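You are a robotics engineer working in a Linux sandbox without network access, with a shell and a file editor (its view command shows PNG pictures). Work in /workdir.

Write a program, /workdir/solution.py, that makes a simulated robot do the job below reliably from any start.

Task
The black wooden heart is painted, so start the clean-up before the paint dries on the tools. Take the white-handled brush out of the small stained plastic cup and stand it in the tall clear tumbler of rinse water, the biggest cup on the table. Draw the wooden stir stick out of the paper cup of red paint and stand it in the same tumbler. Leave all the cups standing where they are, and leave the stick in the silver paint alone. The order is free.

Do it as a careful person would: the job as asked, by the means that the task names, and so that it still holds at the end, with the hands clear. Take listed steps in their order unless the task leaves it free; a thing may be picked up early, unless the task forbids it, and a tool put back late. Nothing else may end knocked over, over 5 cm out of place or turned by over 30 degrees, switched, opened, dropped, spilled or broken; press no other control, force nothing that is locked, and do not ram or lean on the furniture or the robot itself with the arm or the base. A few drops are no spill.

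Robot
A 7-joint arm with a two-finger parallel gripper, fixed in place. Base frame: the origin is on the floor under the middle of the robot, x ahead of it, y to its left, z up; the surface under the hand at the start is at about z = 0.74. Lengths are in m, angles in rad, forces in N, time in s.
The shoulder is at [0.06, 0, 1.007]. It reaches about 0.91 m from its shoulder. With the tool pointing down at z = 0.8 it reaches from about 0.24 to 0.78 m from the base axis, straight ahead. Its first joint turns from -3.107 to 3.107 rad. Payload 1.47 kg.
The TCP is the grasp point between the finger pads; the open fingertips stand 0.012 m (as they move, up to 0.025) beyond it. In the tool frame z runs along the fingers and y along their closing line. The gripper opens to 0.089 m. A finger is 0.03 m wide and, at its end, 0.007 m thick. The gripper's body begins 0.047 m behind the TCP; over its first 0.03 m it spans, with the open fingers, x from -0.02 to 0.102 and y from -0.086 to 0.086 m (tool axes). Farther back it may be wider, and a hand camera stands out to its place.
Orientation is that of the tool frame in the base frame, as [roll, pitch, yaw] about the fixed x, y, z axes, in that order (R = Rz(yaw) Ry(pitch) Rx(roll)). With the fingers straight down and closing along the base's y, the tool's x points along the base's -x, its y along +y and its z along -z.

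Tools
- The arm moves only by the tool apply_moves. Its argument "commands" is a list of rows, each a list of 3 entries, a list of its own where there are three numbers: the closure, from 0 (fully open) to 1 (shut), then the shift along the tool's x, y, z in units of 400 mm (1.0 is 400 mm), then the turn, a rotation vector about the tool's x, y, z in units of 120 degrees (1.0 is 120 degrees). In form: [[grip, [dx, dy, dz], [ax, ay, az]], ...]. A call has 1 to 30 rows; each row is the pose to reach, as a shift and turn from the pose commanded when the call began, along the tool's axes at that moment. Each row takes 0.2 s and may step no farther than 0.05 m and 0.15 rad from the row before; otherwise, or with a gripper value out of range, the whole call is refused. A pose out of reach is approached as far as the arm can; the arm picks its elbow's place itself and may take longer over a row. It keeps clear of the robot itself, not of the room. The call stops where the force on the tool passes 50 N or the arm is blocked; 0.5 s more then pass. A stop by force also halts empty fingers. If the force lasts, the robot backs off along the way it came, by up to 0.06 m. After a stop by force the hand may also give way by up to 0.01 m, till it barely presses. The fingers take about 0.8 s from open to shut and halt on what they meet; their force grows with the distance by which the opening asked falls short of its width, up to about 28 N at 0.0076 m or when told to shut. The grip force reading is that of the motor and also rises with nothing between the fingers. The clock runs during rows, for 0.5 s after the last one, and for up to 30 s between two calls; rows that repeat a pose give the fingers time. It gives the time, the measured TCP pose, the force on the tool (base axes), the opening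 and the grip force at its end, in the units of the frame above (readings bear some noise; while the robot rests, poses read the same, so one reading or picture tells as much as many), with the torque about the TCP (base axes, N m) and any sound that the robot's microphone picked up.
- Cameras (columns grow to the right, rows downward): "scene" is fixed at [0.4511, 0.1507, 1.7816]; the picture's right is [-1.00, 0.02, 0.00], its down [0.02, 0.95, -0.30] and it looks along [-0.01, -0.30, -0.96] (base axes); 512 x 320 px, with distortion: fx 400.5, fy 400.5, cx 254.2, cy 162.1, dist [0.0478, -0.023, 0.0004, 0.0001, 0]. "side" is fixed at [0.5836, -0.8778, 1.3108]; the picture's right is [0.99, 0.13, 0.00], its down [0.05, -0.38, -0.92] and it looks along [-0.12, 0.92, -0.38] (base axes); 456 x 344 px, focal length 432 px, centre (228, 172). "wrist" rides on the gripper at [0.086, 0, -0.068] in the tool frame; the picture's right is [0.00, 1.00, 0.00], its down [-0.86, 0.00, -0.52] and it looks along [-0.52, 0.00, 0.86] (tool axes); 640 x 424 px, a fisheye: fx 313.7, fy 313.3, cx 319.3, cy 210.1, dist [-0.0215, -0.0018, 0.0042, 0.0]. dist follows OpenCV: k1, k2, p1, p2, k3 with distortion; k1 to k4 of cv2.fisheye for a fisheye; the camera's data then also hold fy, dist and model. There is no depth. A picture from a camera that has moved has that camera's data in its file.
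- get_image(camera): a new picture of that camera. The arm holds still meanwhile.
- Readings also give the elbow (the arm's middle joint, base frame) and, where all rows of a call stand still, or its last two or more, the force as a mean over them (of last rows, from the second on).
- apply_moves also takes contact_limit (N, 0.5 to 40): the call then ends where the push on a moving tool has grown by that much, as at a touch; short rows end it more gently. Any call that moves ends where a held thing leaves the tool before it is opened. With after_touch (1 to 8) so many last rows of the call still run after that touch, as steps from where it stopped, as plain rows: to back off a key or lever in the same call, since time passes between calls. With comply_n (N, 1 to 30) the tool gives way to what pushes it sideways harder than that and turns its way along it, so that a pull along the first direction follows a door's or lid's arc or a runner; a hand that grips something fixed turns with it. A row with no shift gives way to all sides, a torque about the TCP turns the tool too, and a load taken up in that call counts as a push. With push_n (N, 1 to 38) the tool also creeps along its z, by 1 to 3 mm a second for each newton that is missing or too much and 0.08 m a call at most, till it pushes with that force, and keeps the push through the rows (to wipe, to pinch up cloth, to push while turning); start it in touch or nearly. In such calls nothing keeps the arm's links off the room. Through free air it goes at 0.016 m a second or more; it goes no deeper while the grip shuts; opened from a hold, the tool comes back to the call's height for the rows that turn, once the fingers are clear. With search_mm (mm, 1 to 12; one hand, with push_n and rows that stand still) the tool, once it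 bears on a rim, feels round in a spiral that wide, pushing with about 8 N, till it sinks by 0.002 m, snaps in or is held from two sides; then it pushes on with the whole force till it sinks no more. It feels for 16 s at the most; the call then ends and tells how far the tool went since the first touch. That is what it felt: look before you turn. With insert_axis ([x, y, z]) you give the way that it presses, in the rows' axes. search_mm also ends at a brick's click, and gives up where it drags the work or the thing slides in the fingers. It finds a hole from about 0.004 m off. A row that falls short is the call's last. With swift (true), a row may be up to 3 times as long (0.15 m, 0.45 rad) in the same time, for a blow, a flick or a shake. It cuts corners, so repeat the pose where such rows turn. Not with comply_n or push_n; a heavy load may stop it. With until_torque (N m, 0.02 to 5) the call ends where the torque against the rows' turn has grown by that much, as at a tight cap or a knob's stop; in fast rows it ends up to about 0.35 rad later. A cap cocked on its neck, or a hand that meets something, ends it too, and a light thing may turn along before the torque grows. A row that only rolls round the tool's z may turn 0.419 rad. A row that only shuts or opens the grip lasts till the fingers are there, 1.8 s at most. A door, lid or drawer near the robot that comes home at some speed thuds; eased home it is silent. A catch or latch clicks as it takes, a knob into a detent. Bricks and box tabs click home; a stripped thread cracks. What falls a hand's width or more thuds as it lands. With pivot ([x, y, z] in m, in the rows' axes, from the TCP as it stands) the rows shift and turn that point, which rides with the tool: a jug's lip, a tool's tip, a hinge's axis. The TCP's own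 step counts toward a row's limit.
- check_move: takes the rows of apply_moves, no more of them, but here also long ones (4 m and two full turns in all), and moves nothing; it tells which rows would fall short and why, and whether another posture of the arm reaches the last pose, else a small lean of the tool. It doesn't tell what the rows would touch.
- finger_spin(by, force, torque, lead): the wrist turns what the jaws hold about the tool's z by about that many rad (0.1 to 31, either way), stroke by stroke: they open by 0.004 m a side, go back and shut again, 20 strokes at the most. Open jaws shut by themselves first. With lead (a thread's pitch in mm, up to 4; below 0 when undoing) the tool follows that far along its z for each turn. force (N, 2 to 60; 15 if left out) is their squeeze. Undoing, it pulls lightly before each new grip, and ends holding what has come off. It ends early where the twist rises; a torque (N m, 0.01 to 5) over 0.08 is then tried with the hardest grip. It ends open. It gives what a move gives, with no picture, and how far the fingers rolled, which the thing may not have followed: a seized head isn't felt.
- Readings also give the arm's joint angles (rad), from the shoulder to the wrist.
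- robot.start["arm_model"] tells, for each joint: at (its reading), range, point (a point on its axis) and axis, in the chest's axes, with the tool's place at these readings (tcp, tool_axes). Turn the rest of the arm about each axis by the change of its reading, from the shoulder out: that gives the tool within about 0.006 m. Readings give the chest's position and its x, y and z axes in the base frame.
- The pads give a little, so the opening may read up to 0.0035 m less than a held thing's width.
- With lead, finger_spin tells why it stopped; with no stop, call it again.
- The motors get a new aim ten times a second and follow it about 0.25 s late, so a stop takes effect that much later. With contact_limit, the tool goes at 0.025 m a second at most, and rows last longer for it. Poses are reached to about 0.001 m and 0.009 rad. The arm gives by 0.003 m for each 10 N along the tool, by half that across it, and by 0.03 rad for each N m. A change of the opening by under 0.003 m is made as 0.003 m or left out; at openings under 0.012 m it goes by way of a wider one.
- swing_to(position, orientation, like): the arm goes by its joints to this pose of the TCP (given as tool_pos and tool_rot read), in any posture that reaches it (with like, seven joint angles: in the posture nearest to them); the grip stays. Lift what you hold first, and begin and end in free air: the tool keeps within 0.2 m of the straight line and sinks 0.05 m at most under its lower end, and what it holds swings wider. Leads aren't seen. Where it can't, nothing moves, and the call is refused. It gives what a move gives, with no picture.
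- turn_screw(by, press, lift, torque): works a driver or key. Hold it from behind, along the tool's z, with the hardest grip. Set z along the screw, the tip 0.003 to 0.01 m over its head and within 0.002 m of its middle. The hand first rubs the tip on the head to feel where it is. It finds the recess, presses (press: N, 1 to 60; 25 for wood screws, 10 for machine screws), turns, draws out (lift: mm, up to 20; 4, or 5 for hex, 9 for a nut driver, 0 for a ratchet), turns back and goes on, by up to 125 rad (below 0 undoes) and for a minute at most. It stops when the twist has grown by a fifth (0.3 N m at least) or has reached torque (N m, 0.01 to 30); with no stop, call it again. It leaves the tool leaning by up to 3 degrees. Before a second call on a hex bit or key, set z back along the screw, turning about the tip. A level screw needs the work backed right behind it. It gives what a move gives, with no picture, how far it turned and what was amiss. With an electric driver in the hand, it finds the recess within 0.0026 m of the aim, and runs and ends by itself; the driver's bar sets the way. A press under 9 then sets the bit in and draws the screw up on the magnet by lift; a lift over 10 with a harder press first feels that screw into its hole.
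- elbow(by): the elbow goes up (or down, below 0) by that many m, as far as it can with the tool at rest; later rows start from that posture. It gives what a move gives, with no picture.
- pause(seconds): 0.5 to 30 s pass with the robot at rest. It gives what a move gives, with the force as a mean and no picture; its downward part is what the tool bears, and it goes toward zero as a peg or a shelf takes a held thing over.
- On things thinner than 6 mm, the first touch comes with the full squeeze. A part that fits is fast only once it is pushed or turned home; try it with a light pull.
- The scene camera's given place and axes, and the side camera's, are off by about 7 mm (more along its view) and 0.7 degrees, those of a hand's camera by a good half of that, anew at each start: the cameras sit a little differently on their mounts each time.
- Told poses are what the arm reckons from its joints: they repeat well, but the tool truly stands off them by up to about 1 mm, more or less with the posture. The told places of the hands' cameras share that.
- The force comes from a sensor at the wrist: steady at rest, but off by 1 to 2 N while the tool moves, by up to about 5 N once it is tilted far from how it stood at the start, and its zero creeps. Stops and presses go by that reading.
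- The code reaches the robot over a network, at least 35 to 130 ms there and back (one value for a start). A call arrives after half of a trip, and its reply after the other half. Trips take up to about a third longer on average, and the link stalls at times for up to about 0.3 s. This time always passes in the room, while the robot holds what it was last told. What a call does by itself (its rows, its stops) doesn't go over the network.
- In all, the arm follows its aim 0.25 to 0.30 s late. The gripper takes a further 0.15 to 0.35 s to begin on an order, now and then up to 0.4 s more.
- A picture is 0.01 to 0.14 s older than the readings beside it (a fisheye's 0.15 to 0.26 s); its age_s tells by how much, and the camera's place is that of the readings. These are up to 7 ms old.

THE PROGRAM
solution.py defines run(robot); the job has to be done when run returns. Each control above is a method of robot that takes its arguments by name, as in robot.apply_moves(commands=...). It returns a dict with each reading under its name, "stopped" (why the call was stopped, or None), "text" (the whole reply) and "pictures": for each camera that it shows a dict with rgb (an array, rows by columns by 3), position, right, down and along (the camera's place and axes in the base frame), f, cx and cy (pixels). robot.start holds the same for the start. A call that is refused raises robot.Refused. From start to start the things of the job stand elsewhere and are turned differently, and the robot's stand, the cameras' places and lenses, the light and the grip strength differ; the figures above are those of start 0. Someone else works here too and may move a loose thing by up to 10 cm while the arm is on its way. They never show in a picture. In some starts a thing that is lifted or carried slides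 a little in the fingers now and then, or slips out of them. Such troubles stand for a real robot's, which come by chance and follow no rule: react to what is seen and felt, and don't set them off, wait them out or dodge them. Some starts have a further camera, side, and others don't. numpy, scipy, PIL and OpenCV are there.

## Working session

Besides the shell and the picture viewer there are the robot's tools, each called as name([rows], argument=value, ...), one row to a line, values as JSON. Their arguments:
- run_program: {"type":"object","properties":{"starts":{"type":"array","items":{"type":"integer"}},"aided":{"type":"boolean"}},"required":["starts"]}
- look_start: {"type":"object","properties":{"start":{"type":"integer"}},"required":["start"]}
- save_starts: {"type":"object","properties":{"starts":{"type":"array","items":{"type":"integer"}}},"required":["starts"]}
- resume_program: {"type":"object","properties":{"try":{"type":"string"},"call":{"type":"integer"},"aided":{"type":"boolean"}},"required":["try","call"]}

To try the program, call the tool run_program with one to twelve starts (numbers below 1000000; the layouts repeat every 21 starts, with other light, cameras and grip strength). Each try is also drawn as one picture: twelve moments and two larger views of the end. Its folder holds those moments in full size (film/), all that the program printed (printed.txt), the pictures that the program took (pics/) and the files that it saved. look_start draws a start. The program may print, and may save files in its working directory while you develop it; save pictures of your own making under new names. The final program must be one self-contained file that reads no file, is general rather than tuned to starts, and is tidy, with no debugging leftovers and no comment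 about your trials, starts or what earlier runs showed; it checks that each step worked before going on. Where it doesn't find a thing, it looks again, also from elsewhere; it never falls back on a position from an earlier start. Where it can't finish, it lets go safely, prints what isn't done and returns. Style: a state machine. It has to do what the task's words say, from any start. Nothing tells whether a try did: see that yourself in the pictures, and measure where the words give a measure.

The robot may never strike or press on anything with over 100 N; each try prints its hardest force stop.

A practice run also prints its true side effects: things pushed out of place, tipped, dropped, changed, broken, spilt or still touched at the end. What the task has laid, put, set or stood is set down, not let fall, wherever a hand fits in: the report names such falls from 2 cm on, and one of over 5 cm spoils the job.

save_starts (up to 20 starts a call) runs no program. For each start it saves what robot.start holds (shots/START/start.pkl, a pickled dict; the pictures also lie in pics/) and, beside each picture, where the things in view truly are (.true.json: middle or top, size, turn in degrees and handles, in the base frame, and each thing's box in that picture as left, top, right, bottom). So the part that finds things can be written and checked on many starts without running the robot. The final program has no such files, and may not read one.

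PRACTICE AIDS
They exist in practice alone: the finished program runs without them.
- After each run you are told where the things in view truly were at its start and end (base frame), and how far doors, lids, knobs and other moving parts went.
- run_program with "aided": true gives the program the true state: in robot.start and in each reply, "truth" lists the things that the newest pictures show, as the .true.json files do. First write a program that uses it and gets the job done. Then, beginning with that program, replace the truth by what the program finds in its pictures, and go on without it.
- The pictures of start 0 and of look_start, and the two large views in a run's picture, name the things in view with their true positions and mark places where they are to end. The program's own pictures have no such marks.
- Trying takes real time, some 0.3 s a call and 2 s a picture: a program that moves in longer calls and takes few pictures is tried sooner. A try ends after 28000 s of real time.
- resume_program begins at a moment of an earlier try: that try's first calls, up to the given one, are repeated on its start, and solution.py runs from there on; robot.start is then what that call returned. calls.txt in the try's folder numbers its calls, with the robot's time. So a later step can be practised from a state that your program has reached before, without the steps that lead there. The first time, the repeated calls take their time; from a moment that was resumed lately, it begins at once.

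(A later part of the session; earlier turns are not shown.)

```bash
cd /workdir && sed -n 1,420p solution.py
```

```text
"""Stand the red paint's stir stick and the white-handled brush in the tumbler of rinse water.

The wrist camera looks over the table from several places. The tumbler is found by the circles of its rim and its
water, each tool as a line in space on which the pictures agree. A state machine (Job) then takes the tools in
turn: it measures one from close by, draws it out by its clean end, lowers it into the tumbler by touch, lets go
and looks whether it stands there. A step that fails leads back to looking. Lengths are in m, in the base frame.
"""
from collections import Counter
from dataclasses import dataclass, replace
from enum import Enum, auto
from functools import cached_property
from itertools import islice

import cv2
import numpy as np
from scipy import ndimage, optimize
from scipy.spatial.transform import Rotation


# ----- Geometry -----

TABLE = 0.74
UP = np.array([0.0, 0.0, 1.0])
OPEN_WIDTH = 0.089
WRIST_LENGTH = 0.25
CAMERA_IN_TOOL = np.array([0.086, 0.0, -0.068])


def unit(v):
    v = np.asarray(v, float)
    return v / np.maximum(np.linalg.norm(v, axis=-1, keepdims=True), 1e-12)


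def turn(axis, angle):
    return Rotation.from_rotvec(np.asarray(axis, float) * angle).as_matrix()


def frame(z, x_hint):
    """Rotation matrix with the given z axis and its x axis as near to x_hint as can be."""
    z = unit(z)
    x = unit(x_hint - z * np.dot(x_hint, z))
    return np.column_stack([x, np.cross(z, x), z])


def heading(angle):
    return np.stack([np.cos(angle), np.sin(angle), np.zeros_like(angle)], -1)


def angle_between(rot_a, rot_b):
    return np.arccos(np.clip((np.sum(rot_a * rot_b) - 1) / 2, -1, 1))


class Kinematics:
    """The arm's chain, built from the model that the robot gives of itself."""

    def __init__(self, start):
        model = start["arm_model"]
        chest, axes = np.array(start["chest position"]), np.array(start["chest axes"]).T
        self.at = np.array(model["at"])
        self.low, self.high = np.array(model["range"]).T
        self.low[3] = 0.52  # a bent elbow keeps some reach in hand
        self.points = np.array(model["point"]) @ axes.T + chest
        self.axes = unit(np.array(model["axis"]) @ axes.T)
        self.tcp = axes @ model["tcp"] + chest
        self.tool = Rotation.from_matrix(axes @ np.array(model["tool_axes"]).T).as_matrix()

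    def forward(self, q):
        """TCP position and rotation, and each joint's point and axis."""
        steps = Rotation.from_rotvec(self.axes * (q - self.at)[:, None]).as_matrix()
        rot, shift, points, axes = np.eye(3), np.zeros(3), [], []
        for point, axis, step in zip(self.points, self.axes, steps):
            points.append(rot @ point + shift)
            axes.append(rot @ axis)
            rot = rot @ step
            shift = points[-1] - rot @ point
        return rot @ self.tcp + shift, rot @ self.tool, np.array(points), np.array(axes)

    def solve(self, pos, rot, q, margin=0.08):
        """Joint angles for a pose, reached from q with the elbow drawn upward; None if out of reach."""
        q = np.array(q, float)
        for _ in range(40):
            p, r, points, axes = self.forward(q)
            error = np.r_[pos - p, 0.3 * Rotation.from_matrix(rot @ r.T).as_rotvec()]
            if np.linalg.norm(error) < 5e-4:
                return q
            jacobian = np.vstack([np.cross(axes, p - points).T, 0.3 * axes.T])
            inverse = jacobian.T @ np.linalg.inv(jacobian @ jacobian.T + 2e-4 * np.eye(6))
            pull = np.array([0, 0, -2 * min(np.linalg.norm(error), 0.1) * q[2], 0, 0, 0, 0])
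            step = inverse @ error + pull - inverse @ (jacobian @ pull)
            q = np.clip(q + step / max(1, np.abs(step).max() / 0.4), self.low + margin, self.high - margin)
        return None

    def posture(self, pos, rot):
        """An upright posture for a pose, well inside the joints' ranges; None if there is none."""
        wrist = pos - WRIST_LENGTH * rot[:, 2]
        q = np.array([np.arctan2(wrist[1], wrist[0] - self.points[0][0]), 0, 0, 1.8, 0, 1.2, 0])
        twist = self.forward(q)[1].T @ rot
        q[6] = np.clip(np.arctan2(twist[1, 0] - twist[0, 1], twist[0, 0] + twist[1, 1]), -2.7, 2.7)
        return self.solve(pos, rot, q, margin=0.2)


# ----- Moving the arm -----

class Arm:
    """Moves of the tool in the base frame, each checked against the readings."""

    def __init__(self, robot):
        self.robot = robot
        self.reading = robot.start
        self.kin = Kinematics(robot.start)
        self.closure = 1 - self.width / OPEN_WIDTH

    pos = property(lambda self: np.array(self.reading["tool_pos"], float))
    rot = property(lambda self: Rotation.from_euler("xyz", self.reading["tool_rot"]).as_matrix())
    joints = property(lambda self: np.array(self.reading["joint angles"], float))
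    width = property(lambda self: self.reading["grip_width"])

    def row(self, pos, rot):
        shift = self.rot.T @ (pos - self.pos) / 0.4
        spin = Rotation.from_matrix(self.rot.T @ rot).as_rotvec() / np.radians(120)
        return [float(np.clip(self.closure, 0, 1)), shift.tolist(), spin.tolist()]

    def command(self, control, **arguments):
        """Run one of the robot's controls and keep its readings; False if it is refused."""
        try:
            self.reading = control(**arguments)
        except self.robot.Refused:
            return False
        return True

    def is_at(self, pos, rot):
        return np.linalg.norm(self.pos - pos) < 0.005 and angle_between(self.rot, rot) < 0.04

    def move(self, poses, step=0.04, **options):
        """Go through the poses in straight lines; True if the last one is reached."""
        path = between((self.pos, self.rot), poses, step, 0.12)
        for first in range(0, len(path), 30):
            part = path[first:first + 30]
            accepted = self.command(self.robot.apply_moves, commands=[self.row(*pose) for pose in part], **options)
            if not accepted or self.reading["stopped"] or not self.is_at(*part[-1]):
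                return False
        return True

    def can_move(self, poses):
        try:
            return "would fall short" not in self.robot.check_move(commands=[self.row(*pose) for pose in poses])
        except self.robot.Refused:
            return False

    def swing(self, pos, rot, like):
        """Go by the joints through free air, into the posture nearest to the given one."""
        angles = Rotation.from_matrix(rot).as_euler("xyz").tolist()
        self.command(self.robot.swing_to, position=pos.tolist(), orientation=angles, like=like.tolist())
        return self.is_at(pos, rot)

    def travel(self, pos, rot):
        """Swing to a pose in an upright posture, by way of one halfway if need be; True if it is reached."""
        like = self.kin.posture(pos, rot)
        if like is None:
            return False
        if self.swing(pos, rot, like):
            return True
        halfway = (self.joints + like) / 2
        via, via_rot, _, _ = self.kin.forward(halfway)
        via[2] = max(via[2], pos[2], self.pos[2])
        return np.abs(like - halfway).max() > 0.7 and self.swing(via, via_rot, halfway) and self.swing(pos, rot, like)

    def set_opening(self, width):
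        self.closure = 1 - width / OPEN_WIDTH
        self.command(self.robot.apply_moves, commands=[self.row(self.pos, self.rot)] * 2)


def between(start, poses, step, turn_step):
    """The way from start through the poses, cut into short steps."""
    path, (p0, r0) = [], start
    for p1, r1 in poses:
        spin = Rotation.from_matrix(r0.T @ r1).as_rotvec()
        n = int(max(1, np.ceil(np.linalg.norm(p1 - p0) / step), np.ceil(np.linalg.norm(spin) / turn_step)))
        path += [(p0 + (p1 - p0) * k / n, r0 @ turn(spin, k / n)) for k in range(1, n + 1)]
        p0, r0 = p1, r1
    return path


# ----- The hand and its pictures -----

def fingertip_reach(opening):
    """How far the fingertips stand beyond the TCP; they swing on links as the gripper shuts."""
    return np.sqrt(0.055 ** 2 - (opening / 2 - 0.009) ** 2) - 0.030


def hand_boxes(opening):
    """The hand, wrist and camera as boxes in the tool frame, each (x from, to, y from, to, z from, to)."""
    gap, tip = opening / 2, fingertip_reach(opening)
    side = [(-0.015, 0.015, gap, gap + 0.007, tip - 0.012, tip),
            (-0.016, 0.016, gap, gap + 0.012, tip - 0.040, tip - 0.012),
            (-0.018, 0.018, gap, gap + 0.024, tip - 0.055, tip - 0.040),
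            (-0.019, 0.019, gap, gap + 0.036, tip - 0.070, tip - 0.052),
            (-0.020, 0.020, 0.0, 0.062 + 0.55 * gap, -0.100, -0.047)]
    mirrored = [(x0, x1, -y1, -y0, z0, z1) for x0, x1, y0, y1, z0, z1 in side]
    return side + mirrored + [(-0.030, 0.030, -0.055, 0.055, -0.100, -0.062),
                              (-0.040, 0.040, -0.055, 0.055, -0.250, -0.100),
                              (-0.065, -0.040, -0.030, 0.030, -0.145, -0.100),
                              (-0.075, 0.075, -0.075, 0.075, -0.300, -0.200),
                              (0.060, 0.110, -0.025, 0.025, -0.100, -0.047)]


def box_points(boxes, spacing):
    """Points on the faces of the boxes."""
    points = []
    for box in boxes:
        ticks = [np.linspace(a, b, 2 + int((b - a) / spacing)) for a, b in zip(box[::2], box[1::2])]
        grid = np.stack(np.meshgrid(*ticks, indexing="ij"), -1)
        inside = np.zeros(grid.shape[:3], bool)
        inside[1:-1, 1:-1, 1:-1] = True
        points.append(grid[~inside])
    return np.vstack(points)


def ramp(value, low, high):
    return np.clip((value - low) / (high - low), 0, 1)


def disc(diameter):
    return cv2.getStructuringElement(cv2.MORPH_ELLIPSE, (diameter, diameter))


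class View:
    """One picture of the wrist camera: its geometry, and maps of what the pixels look like."""

    def __init__(self, picture, pos, rot, opening, mount_shift=np.zeros(3)):
        self.picture, self.pos, self.rot, self.opening = picture, pos, rot, opening
        self.eye = np.array(picture["position"]) + rot @ mount_shift
        self.axes = np.array([picture["right"], picture["down"], picture["along"]], float)
        self.shape = picture["rgb"].shape[:2]

    def project(self, points):
        """Pixel columns and rows of points in the base frame."""
        camera = self.picture
        local = (np.float32(points) - np.float32(self.eye)) @ np.float32(self.axes.T)
        radius = np.hypot(local[..., 0], local[..., 1]) + 1e-9
        angle = np.arctan2(radius, local[..., 2])
        square = np.minimum(angle * angle, 2)
        k1, k2, k3, k4 = (float(k) for k in camera["dist"])
        scale = angle * (1 + square * (k1 + square * (k2 + square * (k3 + square * k4)))) / radius
        return (float(camera["cx"]) + float(camera["f"]) * scale * local[..., 0],
                float(camera["cy"]) + float(camera["fy"]) * scale * local[..., 1])

    def sample(self, image, points):
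        """Values of a map at points in the base frame; zero outside the picture."""
        cols, rows = self.project(points)
        pad = -cols.size % 1024
        maps = [np.pad(a.ravel(), (0, pad)).reshape(-1, 1024) for a in (cols, rows)]
        values = cv2.remap(image, *maps, cv2.INTER_LINEAR)
        return values.reshape(-1, *image.shape[2:])[:cols.size].reshape(cols.shape + image.shape[2:])

    @cached_property
    def seen(self):
        """1 where the picture shows the room, 0 on the hand and outside the lens's circle."""
        mask = np.zeros(self.shape, np.uint8)
        cv2.circle(mask, (int(self.picture["cx"]), int(self.picture["cy"])), int(1.02 * self.picture["f"]), 1, -1)
        mask[int(0.92 * self.shape[0]):] = 0
        for box in hand_boxes(self.opening)[:11]:
            corners = np.column_stack(self.project(self.pos + box_points([box], 1) @ self.rot.T))
            cv2.fillConvexPoly(mask, cv2.convexHull(np.round(corners).astype(np.int32)), 0)
        return cv2.erode(mask, disc(7)).astype(np.float32)

    @cached_property
    def colours(self):
        """Logarithms of brightness, red over green and green over blue, all zero for the table's paper."""
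        rgb = cv2.GaussianBlur(self.picture["rgb"].astype(np.float32), (0, 0), 0.7) + 6
        pixels = rgb[self.seen > 0][::5]
        level = pixels.mean(1)
        paper = np.median(pixels[level > 0.8 * np.percentile(level, 95)], axis=0)
        red, green, blue = np.log(rgb / paper).transpose(2, 0, 1)
        return np.log((rgb / paper).mean(2)), red - green, green - blue

    @cached_property
    def bare(self):
        """1 on wide, even, pale stretches of the picture and the shadows' edges between them: the bare table."""
        light, warm, yellow = self.colours
        slope = np.hypot(*np.gradient(cv2.GaussianBlur(light, (0, 0), 1.1)))
        pale = (light > -0.9) & (np.hypot(warm, yellow) < 0.3) & (self.seen > 0)
        labels = ndimage.label(cv2.morphologyEx(np.uint8(pale & (slope < 0.013)), cv2.MORPH_OPEN, disc(7)))[0]
        wide = np.float32((np.bincount(labels.ravel()) > 5000)[labels] & (labels > 0))
        return cv2.morphologyEx(wide, cv2.MORPH_CLOSE, disc(13)) * (pale & (slope < 0.026))

    @cached_property
    def stick_maps(self):
        """Channels: how wood-coloured a pixel is, whether it may be the stick's wood, or its red paint, and seen."""
        _, warm, yellow = self.colours
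        blue_cast = cv2.blur(cv2.morphologyEx(warm, cv2.MORPH_OPEN, disc(15)), (5, 5)).clip(-0.12, 0)
        warm = warm - blue_cast
        wood = 1.5 * np.clip(np.minimum(warm, yellow), 0, 0.3) * (1 - ramp(np.maximum(warm, yellow), 0.5, 0.75))
        red = ramp(warm - np.maximum(yellow, 0), 0.15, 0.5)
        return np.dstack([wood, ramp(wood, 0.03, 0.12), red, self.seen])

    @cached_property
    def brush_maps(self):
        """Channels: how bright a pixel is, whether it may be the white handle, or the thin black neck, and seen."""
        light, warm, yellow = self.colours
        grey = 1 - ramp(np.hypot(warm, yellow), 0.25, 0.45)
        thin = ramp(cv2.morphologyEx(np.exp(light), cv2.MORPH_BLACKHAT, disc(19)), 0.08, 0.22)
        return np.dstack([light, grey * ramp(light, -0.7, -0.35),
                          grey * thin * ramp(-light, 0.35, 0.8), self.seen])


def find_mount_shift(views):
    """How far the camera sits from its told place, from where the open fingertips appear; None if unseen."""
    view = views[0]
    darkness = 1 - ramp(np.exp(np.max([v.colours[0] for v in views], 0)), 0.3, 0.6)
    corners = np.array([[0.0145, side * (view.opening / 2 + 0.0035), 0.012] for side in (-1, 1)])
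    corners = view.pos + corners @ view.rot.T
    found = []
    for col, row in np.column_stack(view.project(corners)).astype(int):
        window = darkness[row - 35:row + 40, col - 40:col + 40]
        labels = ndimage.label(ndimage.binary_opening(window > 0.5, np.ones((3, 5))))[0]
        finger = labels == np.bincount(labels[-1], minlength=2)[1:].argmax() + 1
        top = finger.any(1).argmax()
        if top < 3 or not 6 <= finger[top + 2].sum() <= 28:
            return None
        tip = (window * ndimage.binary_dilation(finger, iterations=2))[top - 3:top + 4]
        middle = ndimage.center_of_mass(tip)[1]
        edge = top + 3.5 - tip[:, int(middle) - 2:int(middle) + 4].sum(0).mean()
        found.append((col - 40 + middle, row - 35 + edge))
    fit = optimize.least_squares(
        lambda shift: (np.column_stack(view.project(corners - view.rot @ shift)) - found).ravel(),
        np.full(3, 1e-3), diff_step=0.1, x_scale=1e-3)
    return fit.x if np.linalg.norm(fit.x) < 0.016 and np.abs(fit.fun).max() < 4 else None


# ----- Finding the tools, the tumbler and what is in the way -----

@dataclass(frozen=True)
class Kind:
    """A tool: a pale shaft from its top on, then a mark (paint or neck). Lengths count from the top."""
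    name: str
    length: float
    width: float
    shaft: float
    mark: tuple
    grip: float
    flat: bool
    maps: str
    shaded: float  # how much a shaft that looks darker than the table counts


STICK = Kind("stir stick", length=0.114, width=0.010, shaft=0.059, mark=(0.064, 0.090), grip=0.012, flat=True,
             maps="stick_maps", shaded=0.0)
BRUSH = Kind("brush", length=0.160, width=0.008, shaft=0.091, mark=(0.095, 0.114), grip=0.022, flat=False,
             maps="brush_maps", shaded=0.8)
RIM_RADIUS, RIM_HEIGHT, BOTTOM_RADIUS, BOTTOM_HEIGHT = 0.043, 0.110, 0.033, 0.004
WATER_RADIUS, WATER_HEIGHTS = 0.038, (0.026, 0.036, 0.046)
TALLEST = 0.19
SURE, LIKELY, POSSIBLE = 0.45, 0.36, 0.24  # scores of a tool in pictures
WORKSPACE = (0.1, 1.0, -0.85, 0.85)


@dataclass
class Rod:
    """Where a tool is: its top end and the direction from its foot to its top."""
    kind: Kind
    top: np.ndarray
    axis: np.ndarray
    score: float = 0.0

    def point(self, from_top):
        return self.top - np.multiply.outer(from_top, self.axis)

    foot = property(lambda self: self.point(self.kind.length))
    middle = property(lambda self: self.point(self.kind.length / 2))
    lies = property(lambda self: self.top[2] < TABLE + 0.025)

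    def line(self):
        return self.point(np.linspace(0, self.kind.length, 25))

    def transformed(self, pos, rot=np.eye(3)):
        return Rod(self.kind, pos + rot @ self.top, rot @ self.axis, self.score)

    def stands_in(self, tumbler):
        offset = self.foot - tumbler
        return np.hypot(*offset[:2]) < RIM_RADIUS + 0.005 and offset[2] < 0.03 and self.axis[2] > 0.6


def best_first(rods):
    return sorted(rods, key=lambda rod: -rod.score)


def soft(value, scale):
    value = np.maximum(value, 0)
    return value / (value + scale)


def rod_evidence(kind, view, tops, axes):
    """For many guesses of a tool: how well its shaft, mark and end show in a view, and how much is in view."""
    along = np.r_[np.linspace(0.003, kind.shaft - 0.003, 12), np.linspace(*kind.mark, 4), -0.003, -0.007]
    across = np.array([-0.75, -0.25, 0, 0.25, 0.75]) * kind.width
    spine = tops[:, None] - along[:, None] * axes[:, None]
    sideways = np.cross(axes, unit(tops - view.eye))
    values = view.sample(getattr(view, kind.maps), spine[:, :, None] + across[:, None] * unit(sideways)[:, None, None])
    level, looks, mark, seen = np.moveaxis(values, -1, 0)
    seen = seen.min(2) * ramp(np.linalg.norm(sideways, axis=1, keepdims=True), 0.08, 0.25)
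    inner = np.float32([0, 0.15, 0.7, 0.15, 0])
    contrast = (level @ inner)[..., None] - level[..., ::4]
    bright, dark = (np.sqrt(soft(side, 0.08).prod(2)) for side in (contrast, -contrast - 0.01))
    ridge = np.maximum(bright, kind.shaded * dark) * (looks @ inner) * seen
    shaft = ridge[:, :12].sum(1) / np.maximum(seen[:, :12].sum(1), 6)
    marked = ((mark @ inner) * (1 - kind.shaded * (1 - ramp(dark, 0.2, 0.7))) * seen)[:, 12:16].mean(1)
    return shaft, marked, ridge[:, 16:].mean(1), seen[:, :12].mean(1)


def rod_score(kind, views, tops, axes, mark_weight=0.85):
    """Agreement of the three best views with each guess, from 0 to about 0.8; it takes two to score fully."""
    evidence = np.stack([rod_evidence(kind, view, tops, axes) for view in views], 1)
    best = np.argsort(-evidence[0] * (0.25 + evidence[1]) - 1e-3 * evidence[3], axis=0)[:3]
    shaft, marked, beyond, seen = np.take_along_axis(evidence, best[None], 1)
    weight = seen / np.maximum(seen.sum(0), 1.9)
    shaft, beyond = (shaft * weight).sum(0), (beyond * weight).sum(0)
    marked = np.sort(marked, axis=0)[-2:].mean(0)
    lowest = np.minimum(tops[:, 2], tops[:, 2] - kind.length * axes[:, 2]) - TABLE
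    unsupported = np.abs(lowest - np.clip(lowest, -0.008, 0.065))
```

```bash
cd /workdir && sed -n 420,790p solution.py
```

```text
    unsupported = np.abs(lowest - np.clip(lowest, -0.008, 0.065))
    return (shaft - 0.25 * beyond) * (1 - mark_weight * (1 - marked)) - 20 * unsupported


def refine_rod(rod, views):
    """Improve a guess by a random search that narrows round by round and heeds the mark more and more."""
    random = np.random.default_rng(0)
    half = rod.kind.shaft / 2
    middle, axis = rod.point(half), rod.axis
    for spread, mark_weight in zip(np.geomspace(0.0035, 0.0004, 10), np.linspace(0.3, 1.2, 10).clip(0, 0.85)):
        middles = middle + spread * (random.normal(size=(160, 3)) + 2 * random.normal(size=(160, 1)) * axis)
        axes = unit(axis + 0.7 * spread / half * random.normal(size=(160, 3)))
        middles[0], axes[0] = middle, axis
        scores = rod_score(rod.kind, views, middles + half * axes, axes, mark_weight)
        best = np.argsort(-scores)[:4]
        middle, axis = middles[best].mean(0), unit(axes[best].mean(0))
    return Rod(rod.kind, middle + half * axis, axis, scores[best].mean())


def lattice(area, step, heights):
    """Points over an area (x from, to, y from, to), indexed by x, y and height."""
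    ticks = np.arange(area[0], area[1], step), np.arange(area[2], area[3], step), np.atleast_1d(heights)
    return np.stack(np.meshgrid(*ticks, indexing="ij"), -1).astype(np.float32)


def around(point, reach):
    return point[0] - reach, point[0] + reach, point[1] - reach, point[1] + reach


def joint_map(kind, view):
    """How much each pixel looks like the place where a tool's shaft meets its mark."""
    level, looks, mark, seen = cv2.split(getattr(view, kind.maps))
    bright, dark = (cv2.morphologyEx(level, way, disc(15)) for way in (cv2.MORPH_TOPHAT, cv2.MORPH_BLACKHAT))
    ridge = cv2.blur(soft(np.maximum(bright, 0.5 * kind.shaded * dark) - 0.02, 0.1) * looks * seen, (3, 3))
    joint = np.zeros_like(ridge)
    for way in heading(np.arange(32) * np.pi / 16)[:, :2]:
        shaft = sum(np.roll(ridge, np.round(pixels * way).astype(int), (0, 1)) for pixels in range(3, 28, 4)) / 7
        marked = sum(np.roll(mark, np.round(pixels * way).astype(int), (0, 1)) for pixels in (-2, -5)) / 2
        joint = np.maximum(joint, shaft * shaft * marked)
    return np.dstack([cv2.GaussianBlur(np.sqrt(joint), (0, 0), 1.2) * seen, seen])


def find_rods(kind, views, area):
    """Likely places of a tool in an area, best first: lines through points where the views show its mark begin."""
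    points = lattice(area, 0.003, np.arange(TABLE - 0.003, TABLE + 0.09, 0.003))
    votes, count = np.moveaxis(sum(view.sample(joint_map(kind, view), points) for view in views), -1, 0)
    volume = votes / np.maximum(count, 2)
    seeds = np.argwhere((volume == ndimage.maximum_filter(volume, 5)) & (volume > 0.1))
    seeds = seeds[np.argsort(-volume[tuple(seeds.T)])[:50]]
    rise = np.linspace(0, 1, 900) ** 1.2
    axes = heading(2.39996 * np.arange(len(rise))) * np.sqrt(1 - rise ** 2)[:, None] + np.outer(rise, UP)
    guesses = []
    for point in points[tuple(seeds.T)]:
        tops = point + (kind.shaft + 0.002) * axes
        scores = rod_score(kind, views, tops, axes, mark_weight=0.3)
        for _ in range(2):
            k = scores.argmax()
            guesses.append(Rod(kind, tops[k], axes[k], scores[k]))
            scores[axes @ axes[k] > 0.9] = -1
    for keep in (25, 8):
        guesses = [refine_rod(guess, views) for guess in best_first(guesses)[:keep]]
    return best_first(guesses)


def shafts_and_marks(rod, views):
    return np.hstack([rod_evidence(rod.kind, view, rod.top[None], rod.axis[None])[:2] for view in views])


def find_rod(kind, views, area, least, guess=None, doubted=()):
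    """The tool in an area, or None. It takes the least score, the shaft in two views and the mark in one."""
    for rod in best_first(find_rods(kind, views, area) + ([refine_rod(guess, views)] if guess else [])):
        shafts, marks = shafts_and_marks(rod, views)
        fresh = all(np.linalg.norm(rod.middle - other.middle) > 0.03 for other in doubted if other.kind is kind)
        if rod.score > least and np.sum(shafts > 0.2) > 1 and marks.max() > 0.5 and (fresh or rod.score > SURE):
            return rod
    return None


def find_standing(kind, views, tumbler):
    """The tool as it stands in the tumbler, or None. Little else is in there, so a faint shaft with a mark will do."""
    for rod in find_rods(kind, views, around(tumbler, 0.05)):
        if rod.stands_in(tumbler) and rod.score * shafts_and_marks(rod, views)[1].mean() > 0.1:
            return rod
    return None


def find_shift(rod, view):
    """The level shift of a tool that fits one picture best, and how well it fits."""
    shifts = lattice(around((0, 0), 0.024), 0.001, 0).reshape(-1, 3)
    axes = np.tile(rod.axis, (len(shifts), 1))
    scores = 1.9 * rod_score(rod.kind, [view], rod.top + shifts, axes, mark_weight=0.3)
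    best = np.argmax(scores - 3 * np.linalg.norm(shifts, axis=1))
    return shifts[best], scores[best]


def circle_votes(view, area, step, height, radius, water):
    """For each centre in an area: how much of a level circle round it lies on an edge, and is in view.

    The edge of the water is darker inside and has grey within it; the rim's may be of either kind.
    """
    maps = np.dstack([*view.colours, view.seen])
    light, warm, yellow, seen = np.moveaxis(view.sample(maps, lattice(area, step, TABLE + height)[:, :, 0]), -1, 0)
    seen = cv2.erode(np.ascontiguousarray(seen), disc(3))
    dx, dy = np.gradient(ndimage.gaussian_filter(light, 0.0008 / step), step)
    size = int(radius / step) + 5
    x, y = np.mgrid[-size:size + 1, -size:size + 1] * step
    distance, angle = np.hypot(x, y), np.arctan2(y, x)
    ring = np.exp(-0.5 * ((distance - radius) / (0.0008 + 0.3 * step)) ** 2)
    ring /= ring.sum()

    def total(image, kernel):
        return cv2.filter2D((image * seen).astype(np.float32), -1, kernel, borderType=cv2.BORDER_CONSTANT)

    if water:
        strength = np.sqrt(dx * dx + dy * dy + 12 ** 2)
        votes = total(dx / strength, ring * np.cos(angle)) + total(dy / strength, ring * np.sin(angle))
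        grey = (np.hypot(warm, yellow) < 0.25) & (light > -1.1)
        inside = (distance < radius) / np.sum(distance < radius)
        votes *= ramp(total(grey, inside) / (total(1, inside) + 1e-3), 0.5, 0.75)
    else:
        strength = dx * dx + dy * dy + 7 ** 2
        votes = (total((dx * dx - dy * dy) / strength, ring * np.cos(2 * angle))
                 + total(2 * dx * dy / strength, ring * np.sin(2 * angle)))
    return np.array([votes, total(1, ring)])


def tumbler_scores(views, area, step):
    """For each place in an area: how well the views show the tumbler's rim and water there, up to about 0.8."""
    def agreement(*circle):
        votes, count = sum(circle_votes(view, area, step, *circle) for view in views)
        return np.maximum(votes, 0) / np.maximum(count, 0.55 * min(len(views), 3))

    water = np.max([agreement(height, WATER_RADIUS, True) for height in WATER_HEIGHTS], 0)
    return np.sqrt(agreement(RIM_HEIGHT, RIM_RADIUS, False) * cv2.dilate(water, disc(1 + 2 * round(0.004 / step))))


def find_tumblers(views, area):
    """Likely places of the tumbler's foot in a wide area, best first, with their scores."""
    places, scores = lattice(area, 0.002, TABLE)[:, :, 0], tumbler_scores(views, area, 0.002)
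    peaks = scores == ndimage.maximum_filter(scores, 40)
    return sorted(zip(places[peaks].astype(float), scores[peaks]), key=lambda found: -found[1])[:3]


def follow_tumbler(views, tumbler):
    """The best place of the tumbler's foot near its known one, which is favoured, and the score there."""
    area = around(tumbler, 0.17)
    places, scores = lattice(area, 0.001, TABLE).reshape(-1, 3), tumbler_scores(views, area, 0.001).ravel()
    favoured = scores * np.where(np.linalg.norm(places - tumbler, axis=1) < 0.009, 1.3, 1)
    best = favoured.argmax()
    return places[best].astype(float), scores[best]


class Clutter:
    """How likely each place round a point is taken by something, or lies under something.

    A place is free if any picture shows the bare table through it or nothing joins it to the table, and likely
    free if its colour differs from picture to picture.
    """
    STEP = 0.006

    def __init__(self, views, centre):
        self.cells = lattice(around(centre, 0.3), self.STEP, np.arange(TABLE + 0.008, TABLE + TALLEST, self.STEP))
        hidden = sum(view.sample(view.bare, self.cells) for view in views) < 0.99
        labels = ndimage.label(hidden, np.ones((3, 3, 3)))[0]
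        hidden &= np.isin(labels, labels[:, :, 0])
        values = np.array([view.sample(np.dstack([*view.colours, view.seen]), self.cells[hidden]) for view in views])
        colours, seen = values[..., :3] * (0.6, 1, 1), values[..., 3:]
        weights = seen / (seen.sum(0) + 1e-3)
        spread = (np.abs(colours - (colours * weights).sum(0)) * weights).sum(0).max(1)
        self.risk = np.zeros(hidden.shape)
        self.risk[hidden] = 1 - 0.92 * ramp(spread, 0.08, 0.22)
        self.risk = np.maximum.accumulate(self.risk[:, :, ::-1], axis=2)[:, :, ::-1]

    def near(self, points, radius):
        return np.any([np.linalg.norm(self.cells[:, :, 0, :2] - p[:2], axis=-1) < radius for p in points], axis=0)

    def clear(self, points, radius, above):
        self.risk[self.near(points, radius)] *= self.cells[0, 0, :, 2] < above

    def fill(self, points, radius, below):
        self.risk[self.near(points, radius)] = self.cells[0, 0, :, 2] < below

    def crowding(self, points):
        """The risk of each row of points, summed."""
        cells = np.moveaxis((points - self.cells[0, 0, 0]) / self.STEP, -1, 0)
        return ndimage.map_coordinates(ndimage.gaussian_filter(self.risk, 1.7), cells, order=1).sum(-1)


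# ----- Planning looks, picks and placings -----

GRASP_OPENING, RELEASE_OPENING = 0.036, 0.022
SIGHT = 0.38  # what is looked at lies this far off the fingers' direction, in the clear part of the picture
TRAVEL_HEIGHT = TABLE + TALLEST + 0.08


@dataclass
class Way:
    """Places of the hand, all with one rotation."""
    rot: np.ndarray

    def shifted(self, shift):
        return replace(self, **{name: pos + shift for name, pos in vars(self).items() if name != "rot"})


@dataclass
class Pick(Way):
    """The way to take a tool, in the order in which its places are passed."""
    hover: np.ndarray
    ready: np.ndarray
    grasp: np.ndarray
    drawn: np.ndarray
    lifted: np.ndarray


@dataclass
class Place(Way):
    """The way to stand a held tool in the tumbler."""
    hover: np.ndarray
    entry: np.ndarray
    down: np.ndarray


def at_height(pos, height):
    return np.array([pos[0], pos[1], height])


def carry_height(kind):
    return TABLE + TALLEST + 0.02 + kind.length - kind.grip


def euler_grid(order, *degrees):
    """All combinations of the angles, as rotation matrices and as rows of radians."""
    angles = np.radians(np.stack(np.meshgrid(*degrees, indexing="ij"), -1).reshape(-1, len(degrees)))
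    return Rotation.from_euler(order, angles).as_matrix(), angles


def placed(points, positions, rots):
    return positions[:, None] + points @ rots.transpose(0, 2, 1)


def strain(kin, positions, rots):
    """Cost of poses for the arm: a tilted hand, a low camera, and the wrist very near or very far."""
    span = np.linalg.norm(positions - WRIST_LENGTH * rots[:, :, 2] - kin.points[0], axis=1)
    tilt = np.arccos(np.clip(-rots[:, 2, 2], -1, 1))
    stretched, folded = ramp(span, 0.695, 0.74), ramp(-span, -0.3, -0.21)
    return (tilt / 0.8) ** 2 - 0.5 * rots[:, 2, 0] + 3 * stretched ** 2 + 3 * folded ** 2


def reachable(kin, positions, rot):
    """Whether the arm can pass through the places in one upright posture."""
    q = kin.posture(positions[0], rot)
    for pos in positions[1:]:
        q = None if q is None else kin.solve(pos, rot, q)
    return q is not None


def glance_pose(pos, rot, target):
    """The pose with the hand tipped at the wrist, as little as need be, for a clear view of the target."""
    wrist = pos - WRIST_LENGTH * rot[:, 2]
    for _ in range(4):
        x, y, z = rot.T @ (target - pos) - CAMERA_IN_TOOL
        pitch, roll = np.arctan2(-x, z) - SIGHT, np.arctan2(-y, z)
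        rot = rot @ turn((roll - np.clip(roll, -0.3, 0.3), np.clip(pitch, -0.12, 0.12) - pitch, 0), 0.6)
        pos = at_height(wrist + WRIST_LENGTH * rot[:, 2], pos[2])
    return pos, rot


def look_options(eye, target, kin):
    """Tool poses that put the camera at the eye, or as near as the arm allows, aimed at the target; best first."""
    outward, distance = unit(eye * (1, 1, 0)), np.hypot(*eye[:2])
    for radius in np.linspace(max(distance, 0.3), np.clip(distance, 0.42, 0.72), 6):
        place = radius * outward + eye[2] * UP
        rots, angles = euler_grid("ZY", np.arange(-120, 121, 30), np.degrees(SIGHT))
        rots = frame(target - place, outward) @ rots
        positions = place - rots @ CAMERA_IN_TOOL
        for k in np.argsort(strain(kin, positions, rots) + 0.3 * angles[:, 0] ** 2)[:4]:
            yield positions[k], rots[k]


def pick_options(rod, clutter, kin):
    """Ways to take a tool by its clean end, best first.

    The fingers close across the tool, slanted against it and spun round it. A flat tool is taken by its edges;
    off the table, only the fingertips' corners get hold of them. The camera should see the tool from the side on
    the way in, and not come to hang beside it.
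    """
    spins, most_slant = ((0, 180), 70) if rod.kind.flat else (np.arange(0, 360, 15), 90)
    rots, angles = euler_grid("ZYZ", spins, 180 + np.arange(0, most_slant + 1, 5), (0, 180))
    rots, slant = frame(rod.axis, UP) @ rots, angles[:, 1] - np.pi
    grip, draw = rod.point(0.024 if rod.lies else rod.kind.grip), 0.075 * unit(UP + rod.axis * rod.axis[2])
    tips = box_points(hand_boxes(rod.kind.width)[:6:5], 1)
    grasps = grip + np.outer(np.maximum(TABLE + 0.003 - grip[2] - (rots[:, 2] @ tips.T).min(1), 0), UP)
    readies = grasps - 0.05 * rots[:, :, 2]
    hand = box_points(hand_boxes(GRASP_OPENING), 0.012)
    points = placed(hand, grasps, rots)
    end_on = ramp(unit(readies + rots @ CAMERA_IN_TOOL - rod.top) @ rod.axis, 0.8, 0.9)
    camera_low = ramp(-rots[:, :, 0] @ rod.axis, 0.6, 0.9)
    cost = strain(kin, grasps + draw, rots) + (slant / 0.55) ** 2 + 3 * end_on + 2 * camera_low
    cost += 0.1 * (clutter.crowding(points) + clutter.crowding(placed(hand, readies, rots)))
    usable = np.flatnonzero((rots[:, 2, 2] < -0.4) & (points[..., 2].min(1) > TABLE))
    for k in sorted(usable, key=cost.__getitem__)[:150]:
        rot, ready, grasp = rots[k], readies[k], grasps[k]
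        lifted = at_height(grasp + draw, carry_height(rod.kind)) - 0.06 * unit(grasp * (1, 1, 0))
        pick = Pick(rot, at_height(ready, TRAVEL_HEIGHT), ready, grasp, grasp + draw, lifted)
        if reachable(kin, [pick.hover, ready, grasp, pick.drawn, lifted], rot):
            yield pick


def wall_gap(points, tumbler):
    """How far points that come straight down stay from the tumbler's wall; below 0 never."""
    radius = np.linalg.norm(points[..., :2] - tumbler[:2], axis=-1)
    height = points[..., 2] - TABLE
    inner = BOTTOM_RADIUS + (RIM_RADIUS - BOTTOM_RADIUS) * ramp(height, 0, RIM_HEIGHT)
    return np.hypot(np.maximum(np.maximum(inner - radius, radius - RIM_RADIUS), 0), np.maximum(height - RIM_HEIGHT, 0))


def fit_cost(hand, lines, width, tumbler, taken):
    """Cost of rows of the hand's and the held tool's points, by the room from the wall and from taken points."""
    hand_gap, rod_gap = wall_gap(hand, tumbler).min(1), wall_gap(lines, tumbler).min(1) - width / 2
    cost = 3 * ramp(-hand_gap, -0.016, 0) ** 2 + 3 * ramp(-rod_gap, -0.018, 0) ** 2
    for point in taken:
        nearest = np.linalg.norm(lines[..., :2] - point[:2], axis=-1).min(1)
        cost += 12 / len(taken) * ramp(-nearest, -0.02, -0.005)
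    return np.where((hand_gap < 0.006) | (rod_gap < 0.003), np.inf, cost)


def place_options(held, tumbler, taken, clutter, kin, rot_now):
    """Ways to stand a held tool (given in the tool frame) in the tumbler beside the taken points, best first.

    The tool goes down to the bottom; only where the hand doesn't fit in does it stop a little short.
    """
    leans, angles = euler_grid("ZYZ", np.arange(0, 360, 30), (6, 14, 22, 30), np.arange(0, 360, 30))
    rots = leans @ frame(held.axis, np.array([0.0, 1.0, 0.0])).T
    bottoms = tumbler + BOTTOM_HEIGHT * UP - 0.045 * leans[:, :, 2] * (1, 1, 0) - rots @ held.foot
    hand = box_points(hand_boxes(RELEASE_OPENING), 0.012)
    points, lines = placed(hand, bottoms, rots), placed(held.line(), bottoms, rots)
    effort = np.maximum(strain(kin, bottoms, rots), strain(kin, bottoms + TALLEST * UP, rots))
    effort += (angles[:, 1] / 0.55) ** 2 + 0.15 * (3 - (rots * rot_now).sum((1, 2))) + 0.03 * clutter.crowding(points)
    lowest, front = points[..., 2].min(1), points[:, hand[:, 2] > -0.101]
    ring = heading(np.arange(12) * np.pi / 6)
    offsets = np.vstack([np.zeros(3), 0.008 * ring[::2], 0.016 * ring])
    for short in (0, 0.008, 0.016, 0.03):
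        shifts = offsets + short * UP
        costs = effort + [fit_cost(front + shift, lines + shift, held.kind.width, tumbler, taken) for shift in shifts]
        usable = np.flatnonzero(np.isfinite(costs.min(0)) & (lowest + short > TABLE + 0.01))
        for k in sorted(usable, key=costs.min(0).__getitem__)[:80]:
            rot, down = rots[k], bottoms[k] + shifts[costs[:, k].argmin()]
            hover = at_height(down, carry_height(held.kind))
            if reachable(kin, [hover, down], rot):
                entry = down + (RIM_HEIGHT + 0.015 - short) * UP
                yield Place(rot, hover, entry, down if short else down - 0.008 * UP)


# ----- The job -----

class State(Enum):
    SURVEY = auto()
    CHOOSE = auto()
    LOCATE = auto()
    APPROACH = auto()
    GRASP = auto()
    DRAW = auto()
    CARRY = auto()
    LOWER = auto()
    RELEASE = auto()
    CONFIRM = auto()
    PUT_BACK = auto()
    FINISHED = auto()


# Camera stations over the table: bearing from the robot (degrees), distance of the camera and of its aim.
```

```bash
cd /workdir && sed -n 790,1080p solution.py
```

```text
# Camera stations over the table: bearing from the robot (degrees), distance of the camera and of its aim.
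STATIONS = [[(0, 0.42, 0.42), (10, 0.73, 0.77), (-15, 0.74, 0.77), (-40, 0.54, 0.57)],
            [(-35, 0.74, 0.80), (-65, 0.62, 0.66), (-45, 0.40, 0.36)],
            [(35, 0.40, 0.36), (60, 0.60, 0.63), (32, 0.72, 0.78)]]
STATION_HEIGHT, CLOSE_HEIGHT = TABLE + 0.47, TABLE + 0.38
LIMITS = {State.SURVEY: 5, State.LOCATE: 8, State.GRASP: 5, State.CARRY: 14}


class Job:
    """The state machine: each state is a method that returns the next state."""

    def __init__(self, robot):
        self.robot, self.arm = robot, Arm(robot)
        self.todo, self.done = [STICK, BRUSH], []
        self.visits = Counter()
        self.mount_shift = None
        self.views, self.rods, self.tumbler = [], {}, None
        self.pick = self.place = self.held = None
        self.touches, self.doubted = [], []
        self.resurveyed = False  # whether the tumbler has been found anew since the tool in turn was first grasped

    kind = property(lambda self: self.todo[0])

    def run(self):
        state = State.SURVEY
        while state is not State.FINISHED:
            self.visits[state] += 1
            if self.visits[state] > LIMITS.get(state, 40):
                state = self.give_up("too many attempts")
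            else:
                state = getattr(self, state.name.lower())()
        self.rise()
        for kind in (STICK, BRUSH):
            print(f"The {kind.name} stands in the tumbler." if kind in self.done
                  else f"NOT DONE: the {kind.name} is not seen standing in the tumbler.")

    # States

    def survey(self):
        """Look over the table, from more and more places, till the tumbler and the tool in turn are found."""
        self.views = []
        for stations, least in zip(STATIONS, (SURE, LIKELY, POSSIBLE)):
            for bearing, distance, aim in stations:
                outward = heading(np.radians(bearing))
                self.look_from(distance * outward + STATION_HEIGHT * UP, aim * outward + TABLE * UP)
            if not self.views:
                continue
            self.calibrate()
            if not self.held:
                for kind in self.todo:
                    self.rods[kind] = find_rod(kind, self.views, WORKSPACE, least, doubted=self.doubted)
            if self.rods[self.kind] and self.find_tumbler():
                self.resurveyed = self.visits[State.GRASP] > 0
                return State.CARRY if self.held else State.LOCATE
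        return self.give_up("the tumbler is not found" if self.rods.get(self.kind) else "it is not found")

    def choose(self):
        """Turn to the next tool."""
        self.visits.clear()
        self.resurveyed = False
        if not self.todo:
            return State.FINISHED
        return State.LOCATE if self.tumbler is not None and self.rods.get(self.kind) else State.SURVEY

    def locate(self):
        """Measure the tool from close by, from both sides of the plane that it leans in."""
        guess = self.rods[self.kind]
        if guess.stands_in(self.tumbler):
            return State.CONFIRM
        views = self.inspect(guess.middle, guess.axis, (110, -110))
        rod = find_rod(self.kind, views, around(guess.middle, 0.16), LIKELY, guess) if views else None
        if rod is None:
            self.doubted.append(guess)
            return State.SURVEY
        self.rods[self.kind] = rod
        return State.LOCATE if np.linalg.norm(rod.top - guess.top) > 0.02 else State.APPROACH

    def approach(self):
        """Bring the open fingers before the tool's end and see that it is still there."""
        arm, rod = self.arm, self.rods[self.kind]
        clutter = Clutter(self.views, rod.top)
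        clutter.clear(rod.line(), 0.012 + 0.025 * rod.axis[2], min(rod.top[2] - 0.04, TABLE + 0.065))
        clutter.fill([self.tumbler], RIM_RADIUS + 0.01, TABLE + RIM_HEIGHT + 0.01)
        for pick in islice(pick_options(rod, clutter, arm.kin), 5):
            way = [(pos, pick.rot) for pos in (pick.ready, pick.grasp, pick.drawn, pick.lifted)]
            if self.travel(pick.hover, pick.rot) and arm.can_move(way):
                break
        else:
            return self.give_up("it is out of reach")
        arm.set_opening(GRASP_OPENING)
        if not arm.move(way[:1]):
            return State.LOCATE
        shift, score = find_shift(rod, self.look())
        if score < LIKELY or np.linalg.norm(shift) > 0.01:
            return State.LOCATE
        across = pick.rot[:, 1] * (shift @ pick.rot[:, 1])
        self.pick, self.rods[self.kind] = pick.shifted(across), rod.transformed(across)
        return State.GRASP

    def grasp(self):
        """Slip the fingers round the tool's end, shut them and feel that it is between them."""
        arm, pick = self.arm, self.pick
        if arm.move([(pick.ready, pick.rot)], step=0.025) and arm.move([(pick.grasp, pick.rot)], step=0.012):
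            if self.rods[self.kind].lies:
                arm.move([(pick.grasp - 0.01 * UP, pick.rot)], step=0.001, contact_limit=2.5)
            arm.set_opening(0)
            if self.is_holding():
                self.held = self.rods[self.kind].transformed(-arm.rot.T @ arm.pos, arm.rot.T)
                return State.DRAW
            arm.set_opening(GRASP_OPENING)
        arm.move([(pick.ready, pick.rot)], step=0.02)
        return State.LOCATE

    def draw(self):
        """Draw the tool out, clear of its cup's rim, and lift it over everything on the table."""
        arm, pick = self.arm, self.pick
        if arm.move([(pick.drawn, pick.rot)], step=0.012):
            arm.move([(pick.lifted, pick.rot)], step=0.03)
        self.touches = []
        return State.CARRY if self.is_holding() else self.lost()

    def carry(self):
        """Bring the tool over the tumbler and see that the tumbler is still there."""
        arm = self.arm
        self.rise()
        clutter = Clutter(self.views, self.tumbler)
        clutter.clear([self.tumbler], RIM_RADIUS + 0.03, TABLE)
        taken = [p for kind in self.done for p in self.rods[kind].line()[::2]] + self.touches
        for place in islice(place_options(self.held, self.tumbler, taken, clutter, arm.kin, arm.rot), 8):
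            glance = glance_pose(place.hover, place.rot, self.tumbler + RIM_HEIGHT / 2 * UP)
            way = [glance, (place.hover, place.rot), (place.down, place.rot)]
            arrived = arm.can_move(way) and arm.move(way[:1])
            if not arrived and self.is_holding():
                arrived = self.travel(*way[0]) and arm.can_move(way[1:])
            if not self.is_holding():
                return self.lost()
            if arrived:
                break
        else:
            return self.give_up("the tumbler is out of reach") if self.resurveyed else State.SURVEY
        self.place = place
        return self.check_tumbler() or State.LOWER

    def lower(self):
        """Lower the tool into the tumbler by touch, till it stands on the bottom."""
        arm, rot = self.arm, self.place.rot
        if not arm.move([(self.place.hover, rot), (self.place.entry, rot)], step=0.03):
            return State.CARRY if self.is_holding() else self.lost()
        detour = self.check_tumbler()
        if detour:
            return detour
        entry, down = self.place.entry, self.place.down
        if arm.move([(entry, rot), (down + 0.028 * UP, rot)], step=0.005, contact_limit=2.5):
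            arm.move([(down, rot)], step=0.002, contact_limit=2.5)
        if not self.is_holding():
            return self.lost()
        foot, short = self.held.transformed(arm.pos, arm.rot).foot, arm.pos[2] - down[2]
        again = any(abs(foot[2] - touch[2]) < 0.003 for touch in self.touches)
        self.touches.append(foot)
        if short > (0.05 if again else 0.024):
            return State.CARRY
        return self.check_tumbler() or State.RELEASE

    def release(self):
        """Open just wide enough to free the tool, and leave straight upward."""
        arm = self.arm
        arm.set_opening(RELEASE_OPENING)
        self.rods[self.kind], self.held = self.held.transformed(arm.pos, arm.rot), None
        arm.move([(arm.pos + 0.06 * UP, arm.rot)], step=0.012)
        return State.CONFIRM

    def confirm(self):
        """See from three sides that the tool stands in the tumbler."""
        views = self.inspect(self.tumbler + RIM_HEIGHT / 2 * UP, self.rods[self.kind].axis, (60, 180, -60))
        seen = views and self.accept_tumbler(*follow_tumbler(views, self.tumbler))
        rod = find_standing(self.kind, views, self.tumbler) if seen else None
        if rod is None:
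            return State.SURVEY
        self.rods[self.kind] = rod
        self.done.append(self.todo.pop(0))
        return State.CHOOSE

    def put_back(self):
        """Return the held tool to where it came from, or else set it down right here, and let go."""
        arm, pick = self.arm, self.pick
        if self.travel(pick.lifted, pick.rot) and arm.move([(pick.drawn, pick.rot)], step=0.02):
            arm.move([(pick.grasp, pick.rot)], step=0.003, contact_limit=2.5)
        else:
            arm.move([(at_height(arm.pos, TABLE), arm.rot)], step=0.003, contact_limit=2.5)
        arm.set_opening(GRASP_OPENING)
        arm.move([(arm.pos - 0.05 * arm.rot[:, 2], arm.rot)], step=0.02)
        self.held = None
        return State.CHOOSE

    # Transitions shared by several states

    def lost(self):
        """The tool has left the fingers: it has to be found anew, in the tumbler or elsewhere."""
        print(f"The {self.kind.name} slipped out of the fingers; looking for it.")
        self.held = None
        return State.CONFIRM

    def check_tumbler(self):
        """Look at the tumbler; None if it is still there, or is merely hidden after a new survey has found it."""
        foot, score = follow_tumbler([self.look()], self.tumbler)
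        shift = foot - self.tumbler
        slight = np.linalg.norm(shift) < 0.012
        if not self.accept_tumbler(foot, score, least=0.3 if slight else 0.52):
            return None if self.resurveyed else State.SURVEY
        self.place = self.place.shifted(shift)
        return None if slight else State.CARRY

    def give_up(self, reason):
        print(f"Leaving the {self.todo.pop(0).name}: {reason}.")
        return State.PUT_BACK if self.held else State.CHOOSE

    # Moving and looking

    def is_holding(self):
        return self.arm.width > 0.0007

    def rise(self):
        arm = self.arm
        height = carry_height(self.held.kind) if self.held else TRAVEL_HEIGHT
        if arm.pos[2] < height - 0.005:
            arm.move([(at_height(arm.pos, height), arm.rot)], step=0.03)

    def travel(self, pos, rot):
        """Go to a pose high over the table."""
        self.rise()
        return self.arm.travel(pos, rot)

    def look(self):
        picture = self.robot.get_image(camera="wrist")["pictures"]["wrist"]
        shift = np.zeros(3) if self.mount_shift is None else self.mount_shift
        return View(picture, self.arm.pos, self.arm.rot, self.arm.width, shift)

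    def look_from(self, eye, target):
        """Add a picture from the eye's place, or from as near to it as the arm gets."""
        self.rise()
        if not self.held and self.arm.width < OPEN_WIDTH - 0.005:
            self.arm.set_opening(OPEN_WIDTH)
        if any(self.arm.travel(*pose) for pose in look_options(eye, target, self.arm.kin)):
            self.views.append(self.look())

    def inspect(self, target, lean, bearings):
        """Close pictures of a target from bearings (degrees) counted from a direction; none if fewer than two."""
        count = len(self.views)
        above = at_height(target, STATION_HEIGHT if self.held else CLOSE_HEIGHT)
        eyes = above + 0.1 * heading(np.arctan2(lean[1], lean[0]) + np.radians(bearings))
        for eye in sorted(eyes, key=lambda eye: np.linalg.norm(eye - self.arm.pos)):
            self.look_from(eye, target)
        return self.views[count:] if len(self.views) > count + 1 else []

    def calibrate(self):
        """Correct the camera's place by where the open fingertips show in the pictures."""
        if self.mount_shift is None and not self.held:
            self.mount_shift = find_mount_shift(self.views)
            if self.mount_shift is not None:
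                self.views = [View(v.picture, v.pos, v.rot, v.opening, self.mount_shift) for v in self.views]

    def find_tumbler(self):
        """Find the tumbler in the pictures so far, with a closer look where they leave doubt."""
        found = find_tumblers(self.views, WORKSPACE)
        if self.tumbler is not None:
            found = sorted(found + [(self.tumbler, 0.3)], key=lambda place: -place[1])
        for foot, score in found:
            views = self.inspect(foot + RIM_HEIGHT / 2 * UP, foot, (50, -50)) if 0.22 < score < 0.45 else []
            if views:
                foot, score = follow_tumbler(views, foot)
            if self.accept_tumbler(foot, score):
                return True
        return False

    def accept_tumbler(self, foot, score, least=0.42):
        """Note a place of the tumbler, and of what stands in it, if its score suffices."""
        if score < least:
            return False
        for kind in self.done:
            self.rods[kind] = self.rods[kind].transformed(foot - self.tumbler)
        self.tumbler = foot
        return True


def run(robot):
    Job(robot).run()
```

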